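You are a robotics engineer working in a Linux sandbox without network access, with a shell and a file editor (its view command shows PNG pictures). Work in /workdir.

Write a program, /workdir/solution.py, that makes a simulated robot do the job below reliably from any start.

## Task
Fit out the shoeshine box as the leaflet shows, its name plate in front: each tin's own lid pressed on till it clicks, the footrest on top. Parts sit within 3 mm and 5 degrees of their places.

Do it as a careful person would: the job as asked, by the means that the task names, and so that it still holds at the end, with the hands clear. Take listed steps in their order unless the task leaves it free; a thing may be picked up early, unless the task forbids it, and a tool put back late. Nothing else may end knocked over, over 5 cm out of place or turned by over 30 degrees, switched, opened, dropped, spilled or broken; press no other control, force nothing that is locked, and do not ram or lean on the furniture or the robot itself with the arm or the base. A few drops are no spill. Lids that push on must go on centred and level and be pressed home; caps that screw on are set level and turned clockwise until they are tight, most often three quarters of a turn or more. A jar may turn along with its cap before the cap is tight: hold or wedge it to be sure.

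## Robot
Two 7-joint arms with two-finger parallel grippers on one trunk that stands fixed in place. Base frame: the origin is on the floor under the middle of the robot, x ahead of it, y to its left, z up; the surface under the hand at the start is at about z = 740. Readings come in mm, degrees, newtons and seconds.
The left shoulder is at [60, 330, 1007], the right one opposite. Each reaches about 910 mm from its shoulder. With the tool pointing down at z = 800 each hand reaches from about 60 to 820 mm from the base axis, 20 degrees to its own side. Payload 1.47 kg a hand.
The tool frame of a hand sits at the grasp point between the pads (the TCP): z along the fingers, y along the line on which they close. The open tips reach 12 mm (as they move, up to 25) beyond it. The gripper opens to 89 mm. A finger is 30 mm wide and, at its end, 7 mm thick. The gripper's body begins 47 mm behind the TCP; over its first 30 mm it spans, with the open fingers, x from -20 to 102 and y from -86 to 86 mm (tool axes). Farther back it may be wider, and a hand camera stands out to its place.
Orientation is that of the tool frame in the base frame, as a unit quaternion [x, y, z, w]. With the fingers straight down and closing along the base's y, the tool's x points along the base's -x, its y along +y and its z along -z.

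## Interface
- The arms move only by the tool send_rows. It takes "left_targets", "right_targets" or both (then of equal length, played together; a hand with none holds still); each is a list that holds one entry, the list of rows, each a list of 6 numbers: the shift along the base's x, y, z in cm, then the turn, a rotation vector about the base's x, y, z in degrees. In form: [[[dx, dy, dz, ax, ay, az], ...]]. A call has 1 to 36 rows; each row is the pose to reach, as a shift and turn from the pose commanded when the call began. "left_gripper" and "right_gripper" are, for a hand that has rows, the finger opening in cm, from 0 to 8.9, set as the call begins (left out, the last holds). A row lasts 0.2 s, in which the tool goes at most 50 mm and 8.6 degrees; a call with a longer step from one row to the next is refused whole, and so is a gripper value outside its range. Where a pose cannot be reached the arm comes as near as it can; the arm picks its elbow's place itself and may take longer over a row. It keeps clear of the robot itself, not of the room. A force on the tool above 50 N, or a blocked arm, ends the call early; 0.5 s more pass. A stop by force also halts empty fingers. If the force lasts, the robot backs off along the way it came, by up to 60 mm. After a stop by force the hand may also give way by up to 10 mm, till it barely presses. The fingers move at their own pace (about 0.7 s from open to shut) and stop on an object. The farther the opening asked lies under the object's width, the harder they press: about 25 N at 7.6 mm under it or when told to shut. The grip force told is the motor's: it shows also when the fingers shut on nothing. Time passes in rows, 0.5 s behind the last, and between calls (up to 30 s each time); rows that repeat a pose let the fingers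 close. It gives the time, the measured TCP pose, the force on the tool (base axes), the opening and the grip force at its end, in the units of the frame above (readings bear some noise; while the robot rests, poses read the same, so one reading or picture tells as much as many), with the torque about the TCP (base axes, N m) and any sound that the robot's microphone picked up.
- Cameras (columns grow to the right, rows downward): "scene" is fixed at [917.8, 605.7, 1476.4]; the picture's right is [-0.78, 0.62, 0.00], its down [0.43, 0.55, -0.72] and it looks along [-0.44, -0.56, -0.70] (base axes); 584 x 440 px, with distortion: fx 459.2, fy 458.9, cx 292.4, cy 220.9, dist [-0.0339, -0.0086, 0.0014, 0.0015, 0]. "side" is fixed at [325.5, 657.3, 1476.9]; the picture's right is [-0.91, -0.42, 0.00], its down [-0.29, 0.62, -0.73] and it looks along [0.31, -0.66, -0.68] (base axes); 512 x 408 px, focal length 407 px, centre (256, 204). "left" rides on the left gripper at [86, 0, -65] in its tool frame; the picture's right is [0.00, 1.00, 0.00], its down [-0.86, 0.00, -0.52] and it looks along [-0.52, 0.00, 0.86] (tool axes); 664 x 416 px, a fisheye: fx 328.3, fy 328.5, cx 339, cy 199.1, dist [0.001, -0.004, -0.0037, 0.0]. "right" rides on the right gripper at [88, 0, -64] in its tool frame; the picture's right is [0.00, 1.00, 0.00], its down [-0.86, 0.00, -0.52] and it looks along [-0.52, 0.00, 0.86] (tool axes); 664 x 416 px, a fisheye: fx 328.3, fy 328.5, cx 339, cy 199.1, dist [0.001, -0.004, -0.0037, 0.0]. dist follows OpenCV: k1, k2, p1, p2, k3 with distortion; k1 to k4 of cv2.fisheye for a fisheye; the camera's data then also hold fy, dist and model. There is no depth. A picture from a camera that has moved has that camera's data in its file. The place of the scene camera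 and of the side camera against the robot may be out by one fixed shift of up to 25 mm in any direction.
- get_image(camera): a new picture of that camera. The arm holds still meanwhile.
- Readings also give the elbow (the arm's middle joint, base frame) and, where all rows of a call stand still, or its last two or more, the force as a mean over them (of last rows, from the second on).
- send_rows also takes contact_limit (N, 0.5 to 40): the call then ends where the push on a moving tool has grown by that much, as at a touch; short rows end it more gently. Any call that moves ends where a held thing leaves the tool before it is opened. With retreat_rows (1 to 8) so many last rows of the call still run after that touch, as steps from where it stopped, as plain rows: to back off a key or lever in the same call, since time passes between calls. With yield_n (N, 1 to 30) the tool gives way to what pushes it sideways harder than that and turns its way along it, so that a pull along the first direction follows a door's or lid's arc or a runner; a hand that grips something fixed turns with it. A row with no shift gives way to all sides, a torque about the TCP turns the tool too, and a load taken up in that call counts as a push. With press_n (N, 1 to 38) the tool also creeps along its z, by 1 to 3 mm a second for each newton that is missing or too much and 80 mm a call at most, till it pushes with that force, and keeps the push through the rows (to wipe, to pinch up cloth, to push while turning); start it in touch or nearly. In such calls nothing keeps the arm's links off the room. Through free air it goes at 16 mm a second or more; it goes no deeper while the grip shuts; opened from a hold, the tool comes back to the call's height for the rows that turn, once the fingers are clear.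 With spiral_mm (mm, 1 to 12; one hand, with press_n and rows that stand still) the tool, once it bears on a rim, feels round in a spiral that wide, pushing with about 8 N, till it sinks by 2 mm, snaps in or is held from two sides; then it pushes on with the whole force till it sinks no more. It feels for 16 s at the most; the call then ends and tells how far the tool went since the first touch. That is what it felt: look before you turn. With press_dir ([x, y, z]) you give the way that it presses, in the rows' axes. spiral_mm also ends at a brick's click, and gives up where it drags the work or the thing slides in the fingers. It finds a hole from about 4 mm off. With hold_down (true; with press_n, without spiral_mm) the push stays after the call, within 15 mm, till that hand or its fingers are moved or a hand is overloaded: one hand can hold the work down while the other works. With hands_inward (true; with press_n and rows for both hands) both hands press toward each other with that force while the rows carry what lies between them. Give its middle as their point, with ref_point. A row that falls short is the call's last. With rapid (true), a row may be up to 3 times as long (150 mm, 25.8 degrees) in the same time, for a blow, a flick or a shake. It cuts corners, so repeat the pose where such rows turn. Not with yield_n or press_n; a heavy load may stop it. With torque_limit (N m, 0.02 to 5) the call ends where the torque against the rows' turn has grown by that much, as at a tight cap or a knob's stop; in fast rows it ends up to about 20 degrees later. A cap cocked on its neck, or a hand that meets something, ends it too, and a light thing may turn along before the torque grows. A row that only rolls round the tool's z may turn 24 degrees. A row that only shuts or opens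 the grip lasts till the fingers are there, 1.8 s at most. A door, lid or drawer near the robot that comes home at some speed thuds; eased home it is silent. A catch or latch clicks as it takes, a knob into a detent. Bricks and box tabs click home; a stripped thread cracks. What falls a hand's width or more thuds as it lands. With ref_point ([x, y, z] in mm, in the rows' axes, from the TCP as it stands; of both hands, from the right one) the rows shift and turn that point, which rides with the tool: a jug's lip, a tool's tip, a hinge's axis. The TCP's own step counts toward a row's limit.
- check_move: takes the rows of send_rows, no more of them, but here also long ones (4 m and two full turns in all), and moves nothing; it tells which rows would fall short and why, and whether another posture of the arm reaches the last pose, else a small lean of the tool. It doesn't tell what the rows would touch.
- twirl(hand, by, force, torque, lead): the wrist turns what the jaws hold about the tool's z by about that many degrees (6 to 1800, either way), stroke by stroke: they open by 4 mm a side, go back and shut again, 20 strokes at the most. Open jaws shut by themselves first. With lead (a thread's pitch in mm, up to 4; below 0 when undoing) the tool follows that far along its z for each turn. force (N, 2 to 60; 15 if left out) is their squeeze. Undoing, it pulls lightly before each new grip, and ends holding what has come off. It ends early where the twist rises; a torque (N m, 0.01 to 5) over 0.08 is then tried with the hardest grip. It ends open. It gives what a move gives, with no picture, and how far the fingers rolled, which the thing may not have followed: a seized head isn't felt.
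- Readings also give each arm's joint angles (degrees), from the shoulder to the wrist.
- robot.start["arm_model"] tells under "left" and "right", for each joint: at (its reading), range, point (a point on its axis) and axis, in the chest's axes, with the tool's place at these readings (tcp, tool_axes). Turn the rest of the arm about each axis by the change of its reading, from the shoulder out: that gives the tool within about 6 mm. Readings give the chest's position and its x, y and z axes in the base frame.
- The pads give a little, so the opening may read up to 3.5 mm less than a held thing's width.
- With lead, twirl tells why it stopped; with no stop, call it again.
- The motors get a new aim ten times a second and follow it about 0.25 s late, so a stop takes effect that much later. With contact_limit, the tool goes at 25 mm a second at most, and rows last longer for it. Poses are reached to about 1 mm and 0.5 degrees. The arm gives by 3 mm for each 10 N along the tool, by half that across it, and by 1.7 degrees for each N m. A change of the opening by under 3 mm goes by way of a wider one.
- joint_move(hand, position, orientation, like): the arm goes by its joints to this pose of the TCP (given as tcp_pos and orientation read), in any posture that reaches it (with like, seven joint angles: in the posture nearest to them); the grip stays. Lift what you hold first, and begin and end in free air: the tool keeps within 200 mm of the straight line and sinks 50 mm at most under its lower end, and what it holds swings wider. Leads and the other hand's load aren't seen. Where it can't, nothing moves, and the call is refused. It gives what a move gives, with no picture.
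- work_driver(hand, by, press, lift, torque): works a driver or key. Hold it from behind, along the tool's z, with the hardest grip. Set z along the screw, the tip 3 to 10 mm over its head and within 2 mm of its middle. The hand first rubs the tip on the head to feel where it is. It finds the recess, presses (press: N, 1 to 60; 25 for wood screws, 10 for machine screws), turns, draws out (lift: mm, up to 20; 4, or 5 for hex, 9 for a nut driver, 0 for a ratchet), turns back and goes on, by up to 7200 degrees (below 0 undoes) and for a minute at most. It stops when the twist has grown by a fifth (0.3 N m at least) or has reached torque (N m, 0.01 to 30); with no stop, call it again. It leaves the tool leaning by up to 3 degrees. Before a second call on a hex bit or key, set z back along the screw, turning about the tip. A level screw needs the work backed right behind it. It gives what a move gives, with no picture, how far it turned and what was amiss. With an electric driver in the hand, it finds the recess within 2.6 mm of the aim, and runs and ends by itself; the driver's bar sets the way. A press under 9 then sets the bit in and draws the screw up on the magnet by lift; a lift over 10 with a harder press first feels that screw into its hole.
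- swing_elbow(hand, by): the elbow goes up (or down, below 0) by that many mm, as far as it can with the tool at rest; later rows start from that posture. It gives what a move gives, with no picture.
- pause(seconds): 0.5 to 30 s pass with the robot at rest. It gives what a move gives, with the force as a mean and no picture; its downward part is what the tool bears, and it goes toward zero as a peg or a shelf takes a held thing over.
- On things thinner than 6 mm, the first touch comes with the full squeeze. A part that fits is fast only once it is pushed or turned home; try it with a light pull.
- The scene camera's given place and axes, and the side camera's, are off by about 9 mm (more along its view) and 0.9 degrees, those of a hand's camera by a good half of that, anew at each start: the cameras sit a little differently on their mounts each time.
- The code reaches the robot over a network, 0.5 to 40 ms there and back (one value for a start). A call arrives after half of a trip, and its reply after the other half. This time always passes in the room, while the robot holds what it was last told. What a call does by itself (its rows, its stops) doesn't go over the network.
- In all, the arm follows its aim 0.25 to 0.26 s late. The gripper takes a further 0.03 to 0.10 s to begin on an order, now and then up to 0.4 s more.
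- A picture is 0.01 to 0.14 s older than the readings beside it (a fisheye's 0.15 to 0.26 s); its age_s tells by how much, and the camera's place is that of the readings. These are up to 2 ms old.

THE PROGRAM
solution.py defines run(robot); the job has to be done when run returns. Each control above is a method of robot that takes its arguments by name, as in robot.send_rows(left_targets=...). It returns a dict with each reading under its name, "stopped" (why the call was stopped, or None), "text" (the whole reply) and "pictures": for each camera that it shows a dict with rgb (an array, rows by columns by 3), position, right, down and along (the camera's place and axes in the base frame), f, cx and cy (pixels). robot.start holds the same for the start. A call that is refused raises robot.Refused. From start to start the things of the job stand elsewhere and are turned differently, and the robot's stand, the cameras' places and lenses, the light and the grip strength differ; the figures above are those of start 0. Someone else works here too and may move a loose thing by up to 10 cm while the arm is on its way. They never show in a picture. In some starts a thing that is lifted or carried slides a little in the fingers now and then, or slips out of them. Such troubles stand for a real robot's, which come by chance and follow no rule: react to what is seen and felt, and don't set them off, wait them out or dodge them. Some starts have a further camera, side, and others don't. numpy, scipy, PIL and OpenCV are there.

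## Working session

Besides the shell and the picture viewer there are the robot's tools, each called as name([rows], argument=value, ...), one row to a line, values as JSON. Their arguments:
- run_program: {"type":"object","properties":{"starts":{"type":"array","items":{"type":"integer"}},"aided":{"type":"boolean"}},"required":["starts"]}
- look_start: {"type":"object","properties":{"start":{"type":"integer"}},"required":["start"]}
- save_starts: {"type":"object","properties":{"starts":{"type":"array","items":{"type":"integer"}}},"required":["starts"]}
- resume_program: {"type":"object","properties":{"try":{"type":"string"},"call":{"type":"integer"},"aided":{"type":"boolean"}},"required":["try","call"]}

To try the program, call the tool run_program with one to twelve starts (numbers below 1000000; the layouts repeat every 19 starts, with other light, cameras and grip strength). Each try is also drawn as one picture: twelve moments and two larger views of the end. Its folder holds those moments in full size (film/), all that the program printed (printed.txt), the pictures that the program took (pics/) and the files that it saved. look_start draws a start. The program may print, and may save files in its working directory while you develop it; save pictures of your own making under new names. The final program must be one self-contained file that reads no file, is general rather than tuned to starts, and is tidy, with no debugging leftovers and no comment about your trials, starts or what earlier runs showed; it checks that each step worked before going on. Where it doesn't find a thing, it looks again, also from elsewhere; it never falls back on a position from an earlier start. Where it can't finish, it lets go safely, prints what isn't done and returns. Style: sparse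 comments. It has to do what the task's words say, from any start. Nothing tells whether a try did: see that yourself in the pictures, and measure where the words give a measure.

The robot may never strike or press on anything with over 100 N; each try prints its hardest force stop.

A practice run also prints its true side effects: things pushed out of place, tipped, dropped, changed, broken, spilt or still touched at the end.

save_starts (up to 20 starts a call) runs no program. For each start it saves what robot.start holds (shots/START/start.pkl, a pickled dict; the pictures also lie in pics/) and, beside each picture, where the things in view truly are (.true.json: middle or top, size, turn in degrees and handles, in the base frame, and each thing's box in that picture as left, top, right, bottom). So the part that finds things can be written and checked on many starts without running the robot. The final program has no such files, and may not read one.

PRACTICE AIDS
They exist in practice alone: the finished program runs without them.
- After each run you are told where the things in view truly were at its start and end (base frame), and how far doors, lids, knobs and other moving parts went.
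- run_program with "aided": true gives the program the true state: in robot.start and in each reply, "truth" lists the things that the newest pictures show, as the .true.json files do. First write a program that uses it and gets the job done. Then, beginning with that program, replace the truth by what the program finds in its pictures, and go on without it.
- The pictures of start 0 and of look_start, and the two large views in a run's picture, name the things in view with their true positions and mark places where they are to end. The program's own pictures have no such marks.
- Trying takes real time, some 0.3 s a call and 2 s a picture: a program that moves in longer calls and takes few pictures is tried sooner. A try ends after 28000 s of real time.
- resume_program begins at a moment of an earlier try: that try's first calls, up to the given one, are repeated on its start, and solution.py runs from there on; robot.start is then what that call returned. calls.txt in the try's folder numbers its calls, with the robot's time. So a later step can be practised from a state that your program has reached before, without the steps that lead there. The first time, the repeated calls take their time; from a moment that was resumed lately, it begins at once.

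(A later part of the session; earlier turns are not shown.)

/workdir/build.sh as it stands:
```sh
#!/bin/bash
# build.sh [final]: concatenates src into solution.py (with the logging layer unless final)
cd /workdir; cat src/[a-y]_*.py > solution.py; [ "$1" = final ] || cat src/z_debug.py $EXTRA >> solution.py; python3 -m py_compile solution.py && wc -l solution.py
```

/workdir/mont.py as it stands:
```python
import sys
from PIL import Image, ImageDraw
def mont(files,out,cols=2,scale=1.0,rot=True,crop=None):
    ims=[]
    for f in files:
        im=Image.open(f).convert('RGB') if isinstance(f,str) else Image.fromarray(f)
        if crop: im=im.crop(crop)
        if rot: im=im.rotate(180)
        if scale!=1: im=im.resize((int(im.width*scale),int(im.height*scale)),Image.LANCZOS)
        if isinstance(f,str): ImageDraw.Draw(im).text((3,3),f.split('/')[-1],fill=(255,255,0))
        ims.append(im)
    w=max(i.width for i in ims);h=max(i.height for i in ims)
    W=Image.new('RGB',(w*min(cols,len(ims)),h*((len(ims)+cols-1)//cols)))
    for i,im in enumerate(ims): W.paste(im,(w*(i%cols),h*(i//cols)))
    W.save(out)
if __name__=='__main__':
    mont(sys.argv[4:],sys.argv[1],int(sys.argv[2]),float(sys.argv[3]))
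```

```bash
cd /workdir && cat src/f_job.py
```

```text
# ---------------------------------------------------------------- the job

# Views for the left hand, mirrored for the right: spot from the box's middle, distance, azimuth, pitch.
FIRST_LOOK = [(-20, 90, 390, 0, 10), (-20, 40, 370, -50, 10)]
SURVEY = [(-10, 60, 340, 0, 10), (90, 90, 300, 0, 25), (20, 50, 290, 60, 0), (20, 130, 310, -70, 0),
          (-225, 110, 300, 0, 0), (-215, 410, 300, 0, 0), (10, 310, 300, 70, 0), (30, 470, 300, 0, 0),
          (170, 390, 300, 0, 25)]
SECOND_SURVEY = [(-140, 0, 280, -60, 0), (0, 20, 280, 30, 15), (130, 200, 280, -40, 25), (-60, 240, 280, -40, 0),
                 (-290, 250, 280, 50, 0), (-130, 500, 280, -50, 0), (120, 500, 280, 30, 25)]
# The room that is left free round the spot where a part went missing.
UNSURE = Shape([block(both(130), both(130), (0, 110), 'unknown')], 0)


def offset(part, goal):
    """How far a part's foot and middle are from their places, and by how much it is turned."""
    height = part.shape.corners[:, 2].max()
    shift = np.linalg.norm(placed(part.T - goal, np.outer((0, height / 2), Z)), axis=1).max()
    turn = angle(part.T[:3, 2], goal[:3, 2])
    if part.kind not in ROUND:
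        turn = max(turn, 90 - abs(90 - angle(part.T[:3, 0], goal[:3, 0])))
    return shift, turn


class Job:
    def __init__(self, robot):
        latest = dict(robot.start)
        self.arms = [Arm(robot, side, latest) for side in ('left', 'right')]
        self.bench = Thing('bench', BENCH, pose((640, 0, BOARD_Z)))
        self.box = Thing('box', BOX)
        self.seats = {Thing(name, SHAPES[name]): seat for step in STEPS for name, seat in step}
        self.fitted, self.aside, self.last_seen = set(), [], {}
        self.moves, self.puts, self.presses = Counter(), Counter(), Counter()
        self.reviewed, self.shaken = set(), False

    def things(self, *but):
        """All that is known to stand on the table."""
        but += tuple(arm.held for arm in self.arms)
        return [t for t in (self.bench, self.box, *self.seats) if t.T is not None and t not in but]

    def relief(self, *but):
        return Relief(self.things(*but) + [Thing('unsure', UNSURE, pose((*spot[:2], BOARD_Z)))
                                           for part, spot in self.last_seen.items() if part.T is None])

    def tin_of(self, lid):
        return next(t for t in self.seats if t.name == lid.name.replace('lid', 'tin'))

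    def goal(self, part):
        if part.kind == 'lid':
            return pose(self.tin_of(part).T[:3, 3] + Z * LID_SEAT, self.box.T[:3, :3])
        return self.box.T @ self.seats[part]

    def rails(self, name):
        return [self.bench.T @ pose((*spot, 0)) for spot in RAILS if 'divider' in name]

    def other(self, arm):
        return self.arms[arm is self.arms[0]]

    def park(self, arm):
        if np.linalg.norm((arm.tool - arm.rest)[:3, 3]) > 15:
            arm.travel(arm.rest, self.relief())
            arm.home()

    def use(self, arm):
        self.park(self.other(arm))
        if arm.twisted and not arm.held:
            self.park(arm)
        return arm

    def nearest_arm(self, point):
        return self.use(min(self.arms, key=lambda arm: np.linalg.norm(point - arm.shoulder)
                            + 0.15 * np.linalg.norm(point - arm.tool[:3, 3])))

    # ------------------------------------------------------------ looking

    def look(self, arm, point, distance, azimuth, pitch=0):
        R, relief = facing(azimuth, pitch), self.relief()
        tool = arm.drawn_in(pose(point - R @ (CAMERA + distance * CLEAR_SIGHT), R), 15)
        tool[0, 3] = max(tool[0, 3], 290)
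        arm.travel(arm.drawn_in(raised(tool, relief.lift(tool, arm.skin(), 16, 25)), 12), relief)
        return arm.photo()

    def look_round(self, arm, point, distance):
        """Two views of a point from different sides."""
        azimuth = heading(point - arm.shoulder)
        first = -65 * np.sign(arm.wrist(arm.tool)[2] or 1)
        return [self.look(arm, point, distance, azimuth + side) for side in (first, -first)]

    def survey(self, spots):
        views = []
        for arm in self.arms:
            self.use(arm)
            for dx, dy, distance, azimuth, pitch in spots:
                point = self.bench.T[:3, 3] + (dx, dy * arm.sign, 0)
                views.append(self.look(arm, point, distance, azimuth * arm.sign, pitch))
        return views

    def on_table(self, points):
        dx, dy, _ = (points - self.bench.T[:3, 3]).T
        return (abs(dy) < 585) & (dx > -440) & (dx < 330)

    def seek(self, views):
        """Searches the views for the missing parts; tells whether all are found."""
        missing = [t for t in self.seats if t.T is None]
        return len(identify(missing, views, self.things(), self.on_table, self.rails)) == len(missing)

    def take_stock(self):
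        """Finds the box and all parts, and calibrates the hand cameras on the way."""
        for arm in self.arms:
            arm.home()
        views = self.survey(FIRST_LOOK)
        for spots in (SURVEY, SECOND_SURVEY):
            for arm in self.arms:
                arm.mount[:] = 0
            for view in views:
                view.place()
            self.box.T = find_box(views, [self.bench])
            self.bench.T = pose(self.box.T[:3, 3])
            views += self.survey(spots)
            if calibrate(self.box, views) > 0.45:
                break
        else:
            raise Hopeless('the box is not found')
        self.bench.T = pose(self.box.T[:3, 3])
        if not self.seek(views):
            self.seek(views + self.survey(SECOND_SURVEY))
        for name in ('short divider', 'post'):
            pair = [t for t in self.seats if t.name == name]
            if all(t.T is not None for t in pair) and pair[0].centre[1] > pair[1].centre[1]:
                pair[0].T, pair[1].T = pair[1].T, pair[0].T

    def lose(self, part):
        self.last_seen[part], part.T = part.centre, None
        self.fitted.discard(part)

    def find_again(self, part):
        views = []
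        if part in self.last_seen:
            point = np.r_[self.last_seen[part][:2], BOARD_Z]
            arm = self.nearest_arm(point)
            views = self.look_round(arm, point, 290) + [self.look(arm, point + X * 60, 290, 0, 20)]
            self.seek(views)
        for spots in (SURVEY, SECOND_SURVEY):
            if part.T is None:
                views += self.survey(spots)
                self.seek(views)
        if part.T is None:
            raise Hopeless(f'the {part.name} is nowhere to be seen')
        for thing in self.things(self.bench, self.box, part, *self.fitted):
            if np.linalg.norm(thing.centre - part.centre) < 200 and not self.still_there(thing, views):
                self.lose(thing)

    def still_there(self, part, views):
        """Whether the views agree with where a part is thought to be, or don't show that place."""
        trial, others = Thing(part.name, part.shape, part.T), self.things(part)
        for view in views:
            view.set_backdrop(others)
        return (rate(part.shape, part.T[None], views)[2][0] < 0.3
                or belief(trial, views, fit(trial, views, others, (2, 1.5, 1), RESTING / 10)) > 0.6)

    def confirm(self, part, views):
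        """Measures a part in fresh views; tells whether it is where it was thought to be."""
        others, start = self.things(part), part.T
        for view in views:
            view.set_backdrop(others)
        if belief(part, views, measure(part, views, others)) > 0.8:
            tell_ends(part, views, others)
            return True
        part.T = start
        return False

    def box_in(self, views):
        """The box as the views show it, and how well they bear that out."""
        trial = Thing('box', BOX, self.box.T)
        others = self.things(self.box) + [arm.held for arm in self.arms if arm.held]
        return trial, fit(trial, views, others, (3, 2, 1.5, 1), RESTING)

    def follow_box(self, arm, views):
        """Measures the box, which is loose, and moves all that is in it along."""
        inside = [t for t in self.things(self.bench, self.box)
                  if (abs(apply(inv(self.box.T), t.centre))[:2] < (85, 155)).all()]

        def shift(T):
            for thing in inside:
                thing.T = T @ inv(self.box.T) @ thing.T
            self.box.T = T

        box, support = self.box_in(views)
        if support < 0.4:
            views = self.look_round(arm, self.box.T[:3, 3], 350)
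            shift(find_box(views, self.things(self.box, *inside)))
            box, support = self.box_in(views)
            if support < 0.3:
                raise Hopeless('the box is not found')
        shift(box.T)

    def check_seat(self, part, views, limit):
        """Measures a part that should be in its place; tells whether it sits there well."""
        goal, others = self.goal(part), self.things(part)
        level, free = (Thing(part.name, part.shape, goal) for _ in range(2))
        support = fit(level, views, others, (4, 3, 2, 1.5, 1), RESTING)
        if support < max(0.55 if part.kind == 'divider' else 0.3, 0.75 * fit(free, views, others, (4, 3, 2, 1.5, 1))):
            return False
        part.T = level.T
        shift, turn = offset(part, goal)
        return shift < limit and turn < 4

    def check_hold(self, arm, views):
        """Corrects the grasp if the part has slid between the pads."""
        part = arm.held
        if part.kind in ('tin', 'lid') or len(views) > 1:
            trial = Thing(part.name, part.shape, part.T)
            support = fit_in_hand(trial, arm.tool, views)
            slide = (trial.centre - part.centre) * (1, 1, 0.4)
            if support > 0.4 and (np.linalg.norm(slide) > 1.3 or offset(trial, part.T)[1] > 3):
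                part.T, arm.grasp = trial.T, Grasp(inv(trial.T) @ arm.tool, arm.grasp.width)

    def review(self):
        """Looks over the whole box and takes up again what no longer sits well."""
        arm = self.nearest_arm(self.box.centre)
        views = sum((self.look_round(arm, apply(self.box.T, (0, y, 30)), 240) for y in both(65)), [])
        self.follow_box(arm, views)
        self.fitted = {part for part in self.fitted if self.check_seat(part, views, 2.5)}
        self.shaken = False

    # ------------------------------------------------------------ taking hold

    def plan(self, part, goal, relief, holder=None):
        stands = [T for T in self.rails(part.name)
                  if not any(overlap(Thing(part.name, part.shape, T), t) for t in self.things(part, self.bench))]
        return Plan(self.arms, part, goal, relief, stands, holder)

    def plan_pick(self, part, goal):
        """A plan whose first moves the robot agrees it can make, or None."""
        relief = self.relief(part)
        for _ in range(10):
            plan = self.plan(part, goal, relief)
            if plan.cost == np.inf:
                break
            arm, tool = self.use(plan.arm), plan.pose_at(plan.start)[0]
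            way = [arm.drawn_in(backed(tool, 45), 4), tool, raised(tool, 15)]
            then = plan.next_pose()
            if not arm.can_follow(way):
                arm.shunned.append(tool)
            elif not arm.can_follow(way + [arm.drawn_in(raised(then, 50), 4), then]):
                arm.shunned.append(then)
            else:
                return plan
        return None

    def make_room(self, part, goal):
        """Chooses a neighbour to set aside, because it keeps the fingers from a part."""
        loose = self.things(part, self.bench, self.box, *self.fitted, *self.aside)
        loose.sort(key=lambda t: KDTree(apply(t.T, t.shape.edges[:, :3])).query(apply(part.T, part.shape.corners))[0].min())
        for count in (1, 2):
            for group in itertools.combinations(loose[:3], count):
                if self.plan(part, goal, self.relief(part, *group)).cost < np.inf:
                    return self.aside.insert(0, group[0])
        raise Hopeless(f'there is no way to take hold of the {part.name}')

    def close_on(self, arm, part, tool, grasp):
        """Goes in from before the tool's pose and grips the part."""
        if not arm.reach(tool, 1.2) and np.linalg.norm((arm.tool - tool)[:3, 3]) > 2.5:
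            arm.shunned.append(tool)
            arm.go([arm.drawn_in(backed(tool, 45), 4)], 12)
            raise Trouble(f'the fingers met something beside the {part.name}')
        opening = arm.width
        arm.grip(0)
        if not -4 < arm.width - grasp.width < 3:
            arm.grip(opening)
            arm.go([arm.drawn_in(backed(tool, 45), 4)], 12)
            raise Trouble(f'the fingers missed the {part.name}')
        miss = (inv(tool) @ arm.tool)[:3, 3] * (1, 0, 1)
        arm.held, arm.grasp = part, Grasp(grasp.T @ pose(miss), grasp.width)
        part.T = arm.tool @ inv(arm.grasp.T)

    def pick(self, part):
        goal = None if part in self.aside else self.goal(part)
        plan = self.plan_pick(part, goal)
        if not plan:
            return self.make_room(part, goal)
        arm, (tool, gap) = plan.arm, plan.pose_at(plan.start)
        arm.travel(arm.drawn_in(backed(tool, 45), 4), self.relief(), **arm.opening(plan.grasp.width + 2 * gap))
        if fit(Thing(part.name, part.shape, part.T), [arm.photo()], self.things(part), (2, 1.5, 1), RESTING / 20) < 0.2:
            return self.lose(part)
        self.close_on(arm, part, tool, plan.grasp)
        rise = self.relief().lift(part.T, part.shape.edges[:, :3], 3, 4)
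        arm.feel(arm.drawn_in(raised(arm.tool, np.clip(rise, 10, 50)), 2), 15, 8)

    def hand_over(self, giver, meeting):
        part, taker, relief = giver.held, self.other(giver), self.relief()
        grasp = meeting.turn @ meeting.grasp.T
        lift = max(relief.lift(meeting.T @ giver.grasp.T, giver.skin(), 16, 25),
                   relief.lift(meeting.T @ grasp, HAND_SKIN, 16, 25))
        giver.travel(raised(meeting.T, lift) @ giver.grasp.T, relief)
        taker.travel(backed(part.T @ grasp, 90), relief, **taker.opening(meeting.grasp.width + 14))
        self.check_hold(giver, [giver.photo(), taker.photo()])
        tool = part.T @ grasp
        taker.go([backed(tool, 40)], 15)
        try:
            self.close_on(taker, part, tool, meeting.grasp)
        except Trouble:
            taker.go([backed(tool, 120)], 20)
            self.park(taker)
            raise
        giver.let_go(7, 110)
        self.park(giver)

    # ------------------------------------------------------------ putting down

    def carry(self, arm):
        """Takes the held part to its place, to a free spot, or to the other hand."""
        part = arm.held
        goal = None if part in self.aside else self.goal(part)
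        for _ in range(12):
            plan = self.plan(part, goal, self.relief(), arm)
            if plan.cost == np.inf:
                goal = None
            elif not arm.can_follow([arm.drawn_in(raised(plan.next_pose(), 50), 4), plan.next_pose()]):
                arm.shunned.append(plan.next_pose())
            elif isinstance(plan.move, Meeting):
                return self.hand_over(arm, plan.move)
            else:
                return self.put(arm, plan, plan.move.T is goal)
        raise Hopeless(f'there is no way to put the {part.name} down')

    def put(self, arm, plan, final):
        part, turn, relief = arm.held, plan.move.turn[plan.index], self.relief()
        tool = plan.next_pose()
        arm.travel(arm.drawn_in(raised(tool, relief.lift(tool, arm.skin(), 8, 12)), 4), relief)
        view = arm.photo()
        self.check_hold(arm, [view])
        if final:
            box, support = self.box_in([view])
            if support < 0.3 or offset(box, self.box.T)[0] > 4:
                before = self.box.T
                self.follow_box(arm, self.look_round(arm, self.box.centre, 300))
                if offset(self.box, before)[0] > 4:
                    raise Trouble('the box has moved')
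                arm.travel(arm.drawn_in(raised(tool, relief.lift(tool, arm.skin(), 8, 12)), 4), relief)
        tool = plan.move.T @ turn @ arm.grasp.T
        entry = ENTRY.get(part.kind, 0) if final else 12 * (part.kind == 'divider' and plan.move.T[2, 2] > 0.9)
        self.puts[part] += final
        arm.reach(raised(tool, entry + 7), 0.6, arm.foot())
        if final and part.kind == 'lid':
            if arm.push(tool, (6, 12, 16)):
                part = self.join(part, arm)
                arm.set_down(self.goal(part) @ turn @ arm.grasp.T)
        elif not (arm.insert(tool, entry) if entry else arm.set_down(tool)) and final:
            arm.feel(arm.drawn_in(raised(tool, entry + 25), 4), 15, 8)
            self.aside.insert(0, part)
            self.shaken = True
            raise Trouble(f'the {part.name} does not go into its place')
        part.T = raised(part.T, (tool - arm.tool)[2, 3])
        self.aside = [t for t in self.aside if t is not part]
        arm.let_go(min(plan.move.gap[plan.index], 4))

    def join(self, lid, holder=None):
        """From its click on, a lid is one with its tin."""
        tin = self.tin_of(lid)
        closed = Thing(f'closed {tin.name}', SHAPES[f'closed {tin.name}'], lid.T @ pose(-Z * LID_SEAT))
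        self.seats = {closed if t is tin else t: seat for t, seat in self.seats.items() if t is not lid}
        self.fitted.discard(tin)
        if holder:
            holder.held, holder.grasp = closed, Grasp(raised(holder.grasp.T, LID_SEAT), holder.grasp.width)
        return closed

    def press(self, part):
        """Presses a lid or a divider with the shut fingers; tells whether it has gone home."""
        goal, (_, half, top) = self.goal(part), part.shape.corners.max(0)
        self.presses[part] += 1
        home = []
        for y in (0,) if part.kind == 'lid' else both(0.65 * half):
            tools = pose(apply(goal, (0, y, top + tip_of(0))), np.array([facing(a) for a in range(0, 360, 15)]))
            crowd = crowding(raised(tools, 4), np.zeros(len(tools)), self.relief(part))[0]
            cost = np.array([arm.strain(tools, 30) + crowd for arm in self.arms])
            if cost.min() == np.inf:
                return False
            a, k = np.unravel_index(cost.argmin(), cost.shape)
            arm, tool = self.use(self.arms[a]), tools[k]
            arm.travel(raised(tool, 30), self.relief(), **arm.opening(0))
            clicked = arm.push(tool, (12, 22) if part.kind == 'lid' else (8, 8))
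            home.append(clicked if part.kind == 'lid' else abs(arm.tool - tool)[2, 3] < 2)
            arm.go([raised(tool, 40)], 12)
        return all(home)

    # ------------------------------------------------------------ the steps

    def attend(self, part):
        """Looks closely at a part, and then accepts it, presses it home or picks it up."""
        arm = self.nearest_arm(part.centre)
        views = self.look_round(arm, part.centre, 150 + 0.8 * part.shape.radius)
        near = part not in self.aside and offset(part, self.goal(part)) < (12, 0)
        if near:
            self.follow_box(arm, views)
        if near and part.kind != 'lid':
            seated = self.check_seat(part, views, min(1.5 + 0.3 * self.puts[part], 2.6))
            if part.kind == 'divider':
                seated = (notches_shown(part, views, self.things(part)) > -0.05
                          and (seated or self.presses[part] < 3 and self.press(part)))
            if seated:
                return self.fitted.add(part)
        if not self.confirm(part, views):
            return self.lose(part)
        if near and part.kind == 'lid' and self.presses[part] < self.puts[part]:
            shift, turn = offset(part, self.goal(part))
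            if turn < 8 and np.linalg.norm((part.T - self.goal(part))[:2, 3]) < 3:
                return self.press(part) and self.join(part)
        if near and part.kind == 'lid':
            self.aside.append(part)
            self.shaken = True
        self.pick(part)

    def advance(self):
        """Makes the next move; tells whether there was one left to make."""
        holder = next((arm for arm in self.arms if arm.held), None)
        lost = [part for part in self.seats if part.T is None]
        waiting = self.aside + [part for part in self.seats if part not in self.fitted]
        part = holder.held if holder else next(iter(lost + waiting), None)
        stage = part.kind if part else 'end'
        self.moves[part] += 1
        if self.moves[part] > 30:
            raise Hopeless(f'the {part.name} will not go into its place' if part else 'the parts do not stay in place')
        try:
            if holder:
                self.carry(holder)
            elif lost:
                self.find_again(part)
            elif not self.aside and (self.shaken or stage in {'post', 'end'} - self.reviewed):
                self.review()
                self.reviewed.add(stage)
            elif part:
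                self.attend(part)
            else:
                return False
        except Dropped as trouble:
            print(trouble)
            self.lose(trouble.part)
            self.shaken = True
        except Trouble as trouble:
            print(trouble)
        return True

    def do(self):
        self.take_stock()
        while self.advance():
            pass

    def finish(self):
        for arm in self.arms:
            if arm.held:
                arm.feel(raised(arm.tool, TABLE_Z - arm.tool[2, 3]))
                arm.let_go(6)
            self.park(arm)


def run(robot):
    job = Job(robot)
    for stage in (job.do, job.finish):
        try:
            stage()
        except (Trouble, Hopeless, robot.Refused) as trouble:
            print(f'Stopped: {trouble}')
    undone = [part.name for part in job.seats if part not in job.fitted]
    print(f"Not done: {', '.join(undone)}" if undone else 'The box is fitted out.')
```

```bash
cd /workdir && cat src/z_debug.py ed.py show.py hist.py dev.py; ls runs
```

```text
# ======== practice-only logging
import pickle, time, traceback
np.set_printoptions(precision=1, suppress=True, linewidth=220)
LOG = open('log.txt', 'w'); META = []; TRUTH = []; STATE = {'calls': 0}; T0 = time.time()
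def log(*a):
    print(*a, file=LOG, flush=True)
def kind_of(n):
    for k, v in (('lid', None), ('tin', None), ('post', 'post'), ('brush', 'brush'), ('bottle', 'bottle'), ('dauber', 'dauber'), ('box', 'box')):
        if k in n and (k != 'tin' or n.endswith('tin')): return v or n.split()[1] + ' ' + k
    return n
def err(t, T=None):
    T = t.T if T is None else T
    if T is None: return 'lost'
    c = apply(T, t.shape.centre if 'closed' not in t.name else Z * 18); L = [u for u in TRUTH if kind_of(u['name']) == (t.name if 'closed' not in t.name else t.name[7:-3] + 'lid') and u['centre'][1] > -790]
    if not L: return f'at {c}'
    u = min(L, key=lambda u: np.linalg.norm(c - u['centre']))
    s = f"err {c - u['centre']} tilt {angle(T[:3, 2], Z):.1f}/{u['tilt']}"
    if t.kind not in ROUND and u['tilt'] < 10: s += ' yaw %.1f' % (wrap(2 * (heading(T[:3, 0]) - u['yaw'] - 90 * (t.kind != 'post'))) / 2)
    return s
def extra(r):
    return [l[:200] for l in r['text'].split('\n') if l.strip() and not any(k in l for k in ('clock', 'tcp_pos', 'orientation', 'ft_force', '_moment', 'gripper_width', 'grip_force', 'joint angles', '_elbow', 'chest', 'joints allow', 'mean force', 'as much as was asked'))]
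class Spy:
    def __init__(s, robot): s.r = robot; s.start = robot.start; s.Refused = robot.Refused; TRUTH[:] = robot.start.get('truth') or []
    def __getattr__(s, name):
        def call(**kw):
            STATE['calls'] += 1; r = getattr(s.r, name)(**kw)
            if name == 'get_image':
                if r.get('truth') is not None:
                    names = {u['name'] for u in r['truth']}
                    TRUTH[:] = r['truth'] + [u for u in TRUTH if u['name'] not in names]
            elif name == 'check_move':
                if 'short' in r['text'] or STATE.setdefault('cm', 0) < 1: log('   check_move', repr(r['text'][:500])); STATE['cm'] = 1
            elif [l for l in extra(r) if 'heard: snap' not in l]:
                h = kw.get('hand') or ('left' if 'left_targets' in kw else 'right')
                log('   !', STATE['calls'], h, np.array(r[h + '_tcp_pos']), 'J', np.round(r[h + '_joint angles']), extra(r))
            return r
        return call
def trace(cls, name, after, before=None):
    old = getattr(cls, name) if cls else globals()[name]
    def new(*a, **k):
        b = before(*a, **k) if before else None
        r = old(*a, **k); after(r, b, *a, **k); return r
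    setattr(cls, name, new) if cls else globals().__setitem__(name, new)
def _photo(v, b, arm):
    job = STATE['job']
    META.append(dict(side=arm.side, tool=arm.tool, width=arm.width, mount=arm.mount, call=STATE['calls'], truth=list(TRUTH), held=arm.held and arm.held.name,
                     things=[(t.name, t.T) for t in (job.bench, job.box, *job.seats)], cam={k: x for k, x in v.picture.items() if k != 'rgb'}))
trace(Arm, 'photo', _photo)
trace(Job, '__init__', lambda r, b, job, robot: STATE.update(job=job))
trace(None, 'calibrate', lambda r, b, box, views: log('calibrate %.2f' % r, box.T[:3, 3], err(box), [a.mount for a in STATE['job'].arms]))
trace(None, 'identify', lambda r, b, missing, *a: [log('  found' if t in r else '  MISSING', t.name, *(('%.2f' % t.score, t.centre.round(), err(t)) if t in r else ())) for t in missing])
trace(None, 'belief', lambda r, b, t, v, sup: STATE.update(belief='belief %.2f support %.2f' % (r, sup)))
trace(None, 'fit', lambda r, b, t, *a, **k: STATE.update(fits=STATE.get('fits', [])[-3:] + [(r, t, t.T)]))
trace(Job, 'attend', lambda *a, **k: None, lambda job, part: log(f'== {part.name}{" ASIDE" * (part in job.aside)} pic {len(META)} call {STATE["calls"]} t {time.time() - T0:.0f}'))
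trace(Job, 'review', lambda r, b, job: log(' reviewed; struck', [t.name for t in b - job.fitted]), lambda job: (log('== review pic', len(META), 'call', STATE['calls']), set(job.fitted))[1])
trace(Job, 'confirm', lambda r, b, job, part, views: log(' confirm', r, STATE['belief'], err(part)))
trace(Job, 'still_there', lambda r, b, job, part, views: log('  still_there', part.name, r, STATE['belief'], err(part)), lambda *a: STATE.update(belief='unseen'))
trace(Job, 'box_in', lambda r, b, job, views: log('  box %d views %.2f' % (len(views), r[1]), 'moved', (r[0].T - job.box.T)[:2, 3], err(r[0])))
trace(Job, 'check_seat', lambda r, b, job, part, views, lim: log(' seat', part.name, r, 'support %.2f %.2f' % tuple(f[0] for f in STATE['fits'][-2:]), 'off', np.array(offset(part, job.goal(part))), err(part)))
def _hold(r, b, job, arm, views):
    f = STATE['fits'][-1]
    log('  hold', 'prior', err(arm.held, b), *(('| fit %.2f' % f[0], err(arm.held, f[2]), 'taken' if arm.held.T is not b else '') if f[1].name == arm.held.name else ()), 'pic', len(META) - 1)
trace(Job, 'check_hold', _hold, lambda job, arm, views: (STATE.update(fits=[(0, job.box, None)]), arm.held.T)[1])
def _plan(plan, b, job, part, goal):
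    if not plan: return log(' NO PLAN')
    a, gap = plan.pose_at(plan.start); n = plan.next_pose()
    log(' plan', plan.arm.side, 'cost %.1f' % plan.cost, 'w', plan.grasp.width, 'gap', gap, 'at', plan.grasp.T[:3, 3], 'tilt %.0f>%.0f' % (angle(a[:3, 2], -Z), angle(n[:3, 2], -Z)), 'az %.0f' % heading(n[:3, 0]), 'wrist', np.round(plan.arm.wrist(a)), np.round(plan.arm.wrist(n)), 'goal' if plan.move.T is goal else type(plan.move).__name__)
trace(Job, 'plan_pick', _plan)
def J(arm): return np.round(arm.latest[arm.side + '_joint angles'])
trace(Job, 'close_on', lambda r, b, job, arm, part, tool, g: log('  gripped %.1f' % arm.width, 'hover support %.2f' % b, 'call', STATE['calls']), lambda *a: STATE['fits'][-1][0])
trace(Arm, 'insert', lambda r, b, arm, tool, entry: log('  inserted', r, (arm.tool - tool)[:3, 3], 'calls', STATE['calls'] - b, 'from call', b), lambda *a: STATE['calls'])
trace(Arm, 'set_down', lambda r, b, arm, tool: log('  set_down', r, (arm.tool - tool)[:3, 3], 'calls', STATE['calls'] - b), lambda *a: STATE['calls'])
trace(Arm, 'push', lambda r, b, arm, tool, f: log('  pushed', r, (arm.tool - tool)[:3, 3], 'calls', STATE['calls'] - b), lambda *a: STATE['calls'])
trace(Job, 'press', lambda r, b, job, part: log('  PRESS', part.name, r))
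trace(Job, 'lose', lambda r, b, job, part: log(' LOST', part.name, 'last fit %.2f' % STATE['fits'][-1][0], 'pic', len(META) - 1, 'call', STATE['calls']))
trace(Job, 'hand_over', lambda r, b, job, *a: log('  handed over'))
_init = Trouble.__init__
Trouble.__init__ = lambda s, *a: (log(' TROUBLE', *a, 'call', STATE['calls'], 'pic', len(META) - 1), _init(s, *a))[1]
_run = run
def run(robot):
    try:
        _run(Spy(robot))
    except Exception:
        log(traceback.format_exc()); print(traceback.format_exc()[-1500:])
    finally:
        log('end t %.0f cpu %.0f calls %d pics %d' % (time.time() - T0, time.process_time(), STATE['calls'], len(META))); pickle.dump(META, open('meta.pkl', 'wb'))
def edit(f,*pairs):
    s=open('/workdir/src/'+f).read()
    for a,b in pairs:
        assert s.count(a)==1,(f,a,s.count(a))
        s=s.replace(a,b)
    open('/workdir/src/'+f,'w').write(s)
def between(f,a,b,new):
    s=open('/workdir/src/'+f).read(); i=s.index(a); j=s.index(b,i) if b else len(s)
    open('/workdir/src/'+f,'w').write(s[:i]+new+s[j:])
"""show.py RUN k1 k2 ... [-n name] : pictures of a run with the believed things drawn"""
exec(open('/workdir/dev.py').read())
a=sys.argv[1:]; names=None; cols=2; sc=1
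if '-n' in a: i=a.index('-n'); names=a[i+1].split(','); a=a[:i]+a[i+2:]
if '-s' in a: i=a.index('-s'); sc=float(a[i+1]); a=a[:i]+a[i+2:]; cols=int(2/sc)
V=loadrun(a[0]); ims=[]
for k in map(int,a[1:]):
    v=V[k]; S=scene(v.meta)
    im=draw(v,[t for t in S if t.name!='bench' and (names is None or any(n in t.name for n in names))],S,1)
    cv2.putText(im,str(k),(5,20),0,0.7,(255,255,255),2); ims.append(cv2.resize(im,None,fx=sc,fy=sc,interpolation=cv2.INTER_AREA if sc<1 else cv2.INTER_CUBIC))
while len(ims)%cols: ims.append(ims[0]*0)
save(np.concatenate([np.concatenate(ims[i:i+cols],1) for i in range(0,len(ims),cols)],0),'a.png')
"""hist.py RUN [name...] : when the true places changed"""
import pickle,glob,sys,numpy as np
M=pickle.load(open(glob.glob(f'/workdir/runs/{sys.argv[1]}*')[0]+'/meta.pkl','rb')); last={}
for k,m in enumerate(M):
    seen={}
    for t in m['truth']:
        if t['centre'][1]<-760 or t['centre'][1]>760 or (sys.argv[2:] and not any(n in t['name'] for n in sys.argv[2:])): continue
        key=(tuple(t['centre']),t['yaw'],t['tilt'])
        if key not in last.setdefault(t['name'],set()):
            last[t['name']].add(key)
            if k>21: print(k,'call',m['call'],t['name'],*key,'held',m['held'])
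import glob,pickle,time,sys
for f in sorted(glob.glob('/workdir/src/[a-y]_*.py')): exec(compile(open(f).read(),f,'exec'))
from PIL import Image
from mont import mont
RUN={s:glob.glob(f'/workdir/runs/00[78]_start{s}')[0] for s in range(19,38)}
def load(d,mounts=None,uniq=True):
    S=pickle.load(open(d+'/shots.pkl','rb')); mounts=mounts or {'left':np.zeros(6),'right':np.zeros(6)}; V=[]
    for p in S:
        if uniq and V and np.linalg.norm(V[-1].tool[:3,3]-p['tcp'][0])<4 : continue
        V.append(View(p,mounts[p['hand']],pose(*p['tcp']),p['width'])); V[-1].side=p['hand']; V[-1].tag=p['tag']
    return V,mounts
def truths(V):
    d={}
    for v in V:
        for t in v.picture['truth'] or []: d.update({(t['name'],tuple(t['centre'])):t} if kind_of(t['name']) in [*SHAPES,'box'] and (t['name']!='post') and t['centre'][1]>-760 else {})
    return list(d.values())
def draw(v,things,others=(),s=2,crop=None,col=(0,255,255)):
    im=np.clip(v.rgb*(1.1),0,255).astype(np.uint8); im=cv2.resize(im,None,fx=s,fy=s,interpolation=cv2.INTER_CUBIC)
    for t in things:
        _,px,n=v.edges_in_sight(t,list(others))
        for p,k in zip(px,n):
            q=(p+.5)*s-.5; d=np.array([-k[1],k[0]])*1.0
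            cv2.line(im,tuple(np.round((q-d)*16).astype(int)),tuple(np.round((q+d)*16).astype(int)),col,1,cv2.LINE_AA,4)
    if crop is not None:
        c,r=crop; c=(v.project(np.array([c],float))[0]*s).astype(int); im=np.pad(im,((2*r,2*r),(2*r,2*r),(0,0)))
        c=np.clip(c,-r,np.array(im.shape[1::-1])-3*r-1); im=im[c[1]+r:c[1]+3*r,c[0]+r:c[0]+3*r]
    return im
np.set_printoptions(precision=2,suppress=True,linewidth=170)
def kind_of(n):
    for k,v in (('lid',None),('tin',None),('post','post'),('brush','brush'),('bottle','bottle'),('dauber','dauber'),('box','box')):
        if k in n and (k!='tin' or n.endswith('tin')): return v or n.split()[1]+' '+k
    return n
def true_thing(t):
    """pose from truth when it is unambiguous, else None"""
    k=kind_of(t['name'])
    if k not in SHAPES: return None
    sh=SHAPES[k]
    if k=='post':
        if t['tilt']==90: R=rot(0,0,t['yaw'])@rot(90,0,0)
        elif t['tilt']==0: R=rot(0,0,t['yaw'])
        else: return None
    elif t['tilt']==0: R=rot(0,0,t['yaw']+90)
    else: return None
    return Thing(k,sh,pose(np.array(t['centre'])-R@sh.centre,R))
def loadrun(d):
    """views of a run of the real program; .meta holds the state at the time"""
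    if not d.startswith('/'): d=glob.glob(f'/workdir/runs/{d}*')[0]
    M=pickle.load(open(d+'/meta.pkl','rb')); P=[p for p in sorted(glob.glob(d+'/pics/*.png'),key=lambda p:int(p.split('/')[-1].split('_')[0])) if '/000_' not in p]
    assert len(P)==len(M),(len(P),len(M))
    class L:
        cache={}
        def __len__(s): return len(M)
        def __getitem__(s,k):
            if k not in s.cache:
                m=M[k]; v=View(dict(m['cam'],rgb=np.array(Image.open(P[k]).convert('RGB'))),m['mount'],m['tool'],m['width']); v.meta=m; s.cache[k]=v
            return s.cache[k]
    return L()
def scene(m):
    return [Thing(n,{'bench':BENCH,'box':BOX}.get(n) or SHAPES[n],T) for n,T in m['things'] if T is not None]
def save(im,name): Image.fromarray(im).save('/workdir/v/'+name)
002_start0
003_start0
004_start9
005_start9
006_start0
007_start19
007_start20
007_start21
007_start22
007_start23
007_start24
007_start25
007_start26
007_start27
007_start28
008_start29
008_start30
008_start31
008_start32
008_start33
008_start34
008_start35
008_start36
008_start37
009_start0
010_start0
011_start38
011_start39
011_start40
011_start41
011_start42
011_start43
012_start57
013_start57
013_start60
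013_start64
014_start60
015_start57
```

```bash
cd /workdir && ./build.sh
```

```text
1864 solution.py
```

run_program(starts=[57,60,65], aided=true)

```text
start 57: the program ran to its end; ended at 1038 s after 562 calls; force stops 0; side effects: none; picture: runs/016_start57/film.png
truly, at the start (base frame, mm): long divider middle [751.0, -67.0, 769.0], turned -90.0 degrees; short divider middle [731.0, 268.0, 769.0], turned -90.0 degrees; footrest post middle [600.0, 249.0, 755.0], turned -149.0 degrees; short divider middle [731.0, -402.0, 769.0], turned -90.0 degrees; footrest post middle [469.0, -549.0, 746.0], turned -85.0 degrees; footrest middle [471.0, -67.0, 757.0], turned -90.0 degrees; small black polish tin middle [518.0, 359.0, 759.0], turned 172.0 degrees; small tan polish tin middle [501.0, 236.0, 759.0], turned -90.0 degrees; small oxblood polish tin middle [501.0, 154.0, 759.0], turned -90.0 degrees; wax dauber middle [563.0, 194.0, 783.0], turned -38.0 degrees; shoe white bottle middle [828.0, 276.0, 795.0], turned 84.0 degrees; small buffing brush middle [642.0, -380.0, 770.0], turned -17.0 degrees; small black polish lid middle [520.0, -375.0, 754.0], turned -50.0 degrees; small tan polish lid middle [501.0, -288.0, 754.0], turned -90.0 degrees; small oxblood polish lid middle [501.0, -452.0, 754.0], turned -90.0 degrees; shoeshine box middle [616.0, -67.0, 774.0], turned -90.0 degrees
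truly, at the end (base frame, mm): long divider middle [616.0, -68.0, 777.0], turned -90.0 degrees; short divider middle [617.0, -23.0, 777.0], turned 0.0 degrees; footrest post middle [617.0, 80.0, 834.0], turned 0.0 degrees; short divider middle [616.0, -113.0, 777.0], turned 0.0 degrees; footrest post middle [616.0, -215.0, 834.0], turned 180.0 degrees; footrest middle [616.0, -67.0, 900.0], turned -90.0 degrees; small black polish tin middle [574.0, 22.0, 767.0], turned 31.0 degrees; small tan polish tin middle [574.0, -68.0, 767.0], turned -116.0 degrees; small oxblood polish tin middle [573.0, -158.0, 767.0], turned -93.0 degrees; wax dauber middle [660.0, 21.0, 791.0], turned -35.0 degrees; shoe white bottle middle [660.0, -68.0, 803.0], turned 50.0 degrees; small buffing brush middle [660.0, -159.0, 778.0], turned 90.0 degrees; small black polish lid middle [574.0, 22.0, 775.0], turned -96.0 degrees; small tan polish lid middle [574.0, -68.0, 775.0], turned -50.0 degrees; small oxblood polish lid middle [573.0, -158.0, 775.0], turned -27.0 degrees
The box is fitted out.

start 60: the program ran to its end; ended at 996 s after 551 calls; force stops 0; side effects: none; picture: runs/016_start60/film.png
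truly, at the start (base frame, mm): long divider middle [751.0, -67.0, 769.0], turned -90.0 degrees; short divider middle [731.0, 268.0, 769.0], turned -90.0 degrees; footrest post middle [415.0, 216.0, 752.0], turned 157.0 degrees; short divider middle [731.0, -402.0, 769.0], turned -90.0 degrees; footrest post middle [386.0, -372.0, 751.0], turned 71.0 degrees; footrest middle [471.0, -67.0, 757.0], turned -90.0 degrees; small black polish tin middle [503.0, 367.0, 759.0], turned -152.0 degrees; small tan polish tin middle [490.0, 244.0, 759.0], turned -30.0 degrees; small oxblood polish tin middle [501.0, 154.0, 759.0], turned -90.0 degrees; wax dauber middle [778.0, 259.0, 783.0], turned 64.0 degrees; shoe white bottle middle [285.0, 185.0, 786.0], turned -98.0 degrees; small buffing brush middle [644.0, -439.0, 770.0], turned 158.0 degrees; small black polish lid middle [501.0, -370.0, 754.0], turned -90.0 degrees; small tan polish lid middle [501.0, -288.0, 754.0], turned -90.0 degrees; small oxblood polish lid middle [501.0, -452.0, 754.0], turned -90.0 degrees; shoeshine box middle [616.0, -67.0, 774.0], turned -90.0 degrees
truly, at the end (base frame, mm): long divider middle [616.0, -67.0, 777.0], turned -90.0 degrees; short divider middle [617.0, -22.0, 777.0], turned 0.0 degrees; footrest post middle [616.0, 80.0, 834.0], turned 0.0 degrees; short divider middle [616.0, -112.0, 777.0], turned 0.0 degrees; footrest post middle [615.0, -215.0, 834.0], turned 180.0 degrees; footrest middle [616.0, -67.0, 900.0], turned -90.0 degrees; small black polish tin middle [573.0, 23.0, 767.0], turned 162.0 degrees; small tan polish tin middle [572.0, -67.0, 767.0], turned -73.0 degrees; small oxblood polish tin middle [573.0, -156.0, 767.0], turned -86.0 degrees; wax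 dauber middle [660.0, 24.0, 791.0], turned 7.0 degrees; shoe white bottle middle [658.0, -67.0, 803.0], turned 23.0 degrees; small buffing brush middle [658.0, -157.0, 778.0], turned -90.0 degrees; small black polish lid middle [573.0, 23.0, 775.0], turned -38.0 degrees; small tan polish lid middle [572.0, -67.0, 775.0], turned -58.0 degrees; small oxblood polish lid middle [573.0, -156.0, 775.0], turned -30.0 degrees
The box is fitted out.

start 65: the program ran to its end; ended at 1074 s after 583 calls; force stops 0; side effects: none; picture: runs/016_start65/film.png
truly, at the start (base frame, mm): long divider middle [801.0, -17.0, 769.0], turned -90.0 degrees; short divider middle [781.0, 318.0, 769.0], turned -90.0 degrees; footrest post middle [437.0, 257.0, 751.0], turned 69.0 degrees; short divider middle [781.0, -352.0, 769.0], turned -90.0 degrees; footrest post middle [662.0, -222.0, 826.0], turned 80.0 degrees; footrest middle [521.0, -17.0, 757.0], turned -90.0 degrees; small black polish tin middle [436.0, 426.0, 750.0], turned -176.0 degrees; small tan polish tin middle [551.0, 286.0, 759.0], turned -90.0 degrees; small oxblood polish tin middle [551.0, 204.0, 759.0], turned -90.0 degrees; wax dauber middle [714.0, 340.0, 783.0], turned 163.0 degrees; shoe white bottle middle [686.0, 259.0, 795.0], turned 5.0 degrees; small buffing brush middle [350.0, -170.0, 761.0], turned 102.0 degrees; small black polish lid middle [551.0, -320.0, 754.0], turned -90.0 degrees; small tan polish lid middle [551.0, -238.0, 754.0], turned -90.0 degrees; small oxblood polish lid middle [537.0, -447.0, 754.0], turned 13.0 degrees; shoeshine box middle [666.0, -17.0, 774.0], turned -90.0 degrees
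truly, at the end (base frame, mm): long divider middle [666.0, -18.0, 777.0], turned -90.0 degrees; short divider middle [666.0, 28.0, 777.0], turned 0.0 degrees; footrest post middle [666.0, 130.0, 834.0], turned 0.0 degrees; short divider middle [667.0, -63.0, 777.0], turned 0.0 degrees; footrest post middle [666.0, -165.0, 834.0], turned 0.0 degrees; footrest middle [666.0, -17.0, 900.0], turned -90.0 degrees; small black polish tin middle [623.0, 73.0, 767.0], turned 123.0 degrees; small tan polish tin middle [623.0, -17.0, 767.0], turned -126.0 degrees; small oxblood polish tin middle [623.0, -108.0, 767.0], turned -119.0 degrees; wax dauber middle [709.0, 72.0, 791.0], turned 98.0 degrees; shoe white bottle middle [709.0, -17.0, 803.0], turned -17.0 degrees; small buffing brush middle [710.0, -107.0, 778.0], turned 90.0 degrees; small black polish lid middle [623.0, 73.0, 775.0], turned -39.0 degrees; small tan polish lid middle [623.0, -17.0, 775.0], turned -84.0 degrees; small oxblood polish lid middle [623.0, -108.0, 775.0], turned 69.0 degrees
the fingers missed the tan tin
The box is fitted out.
```

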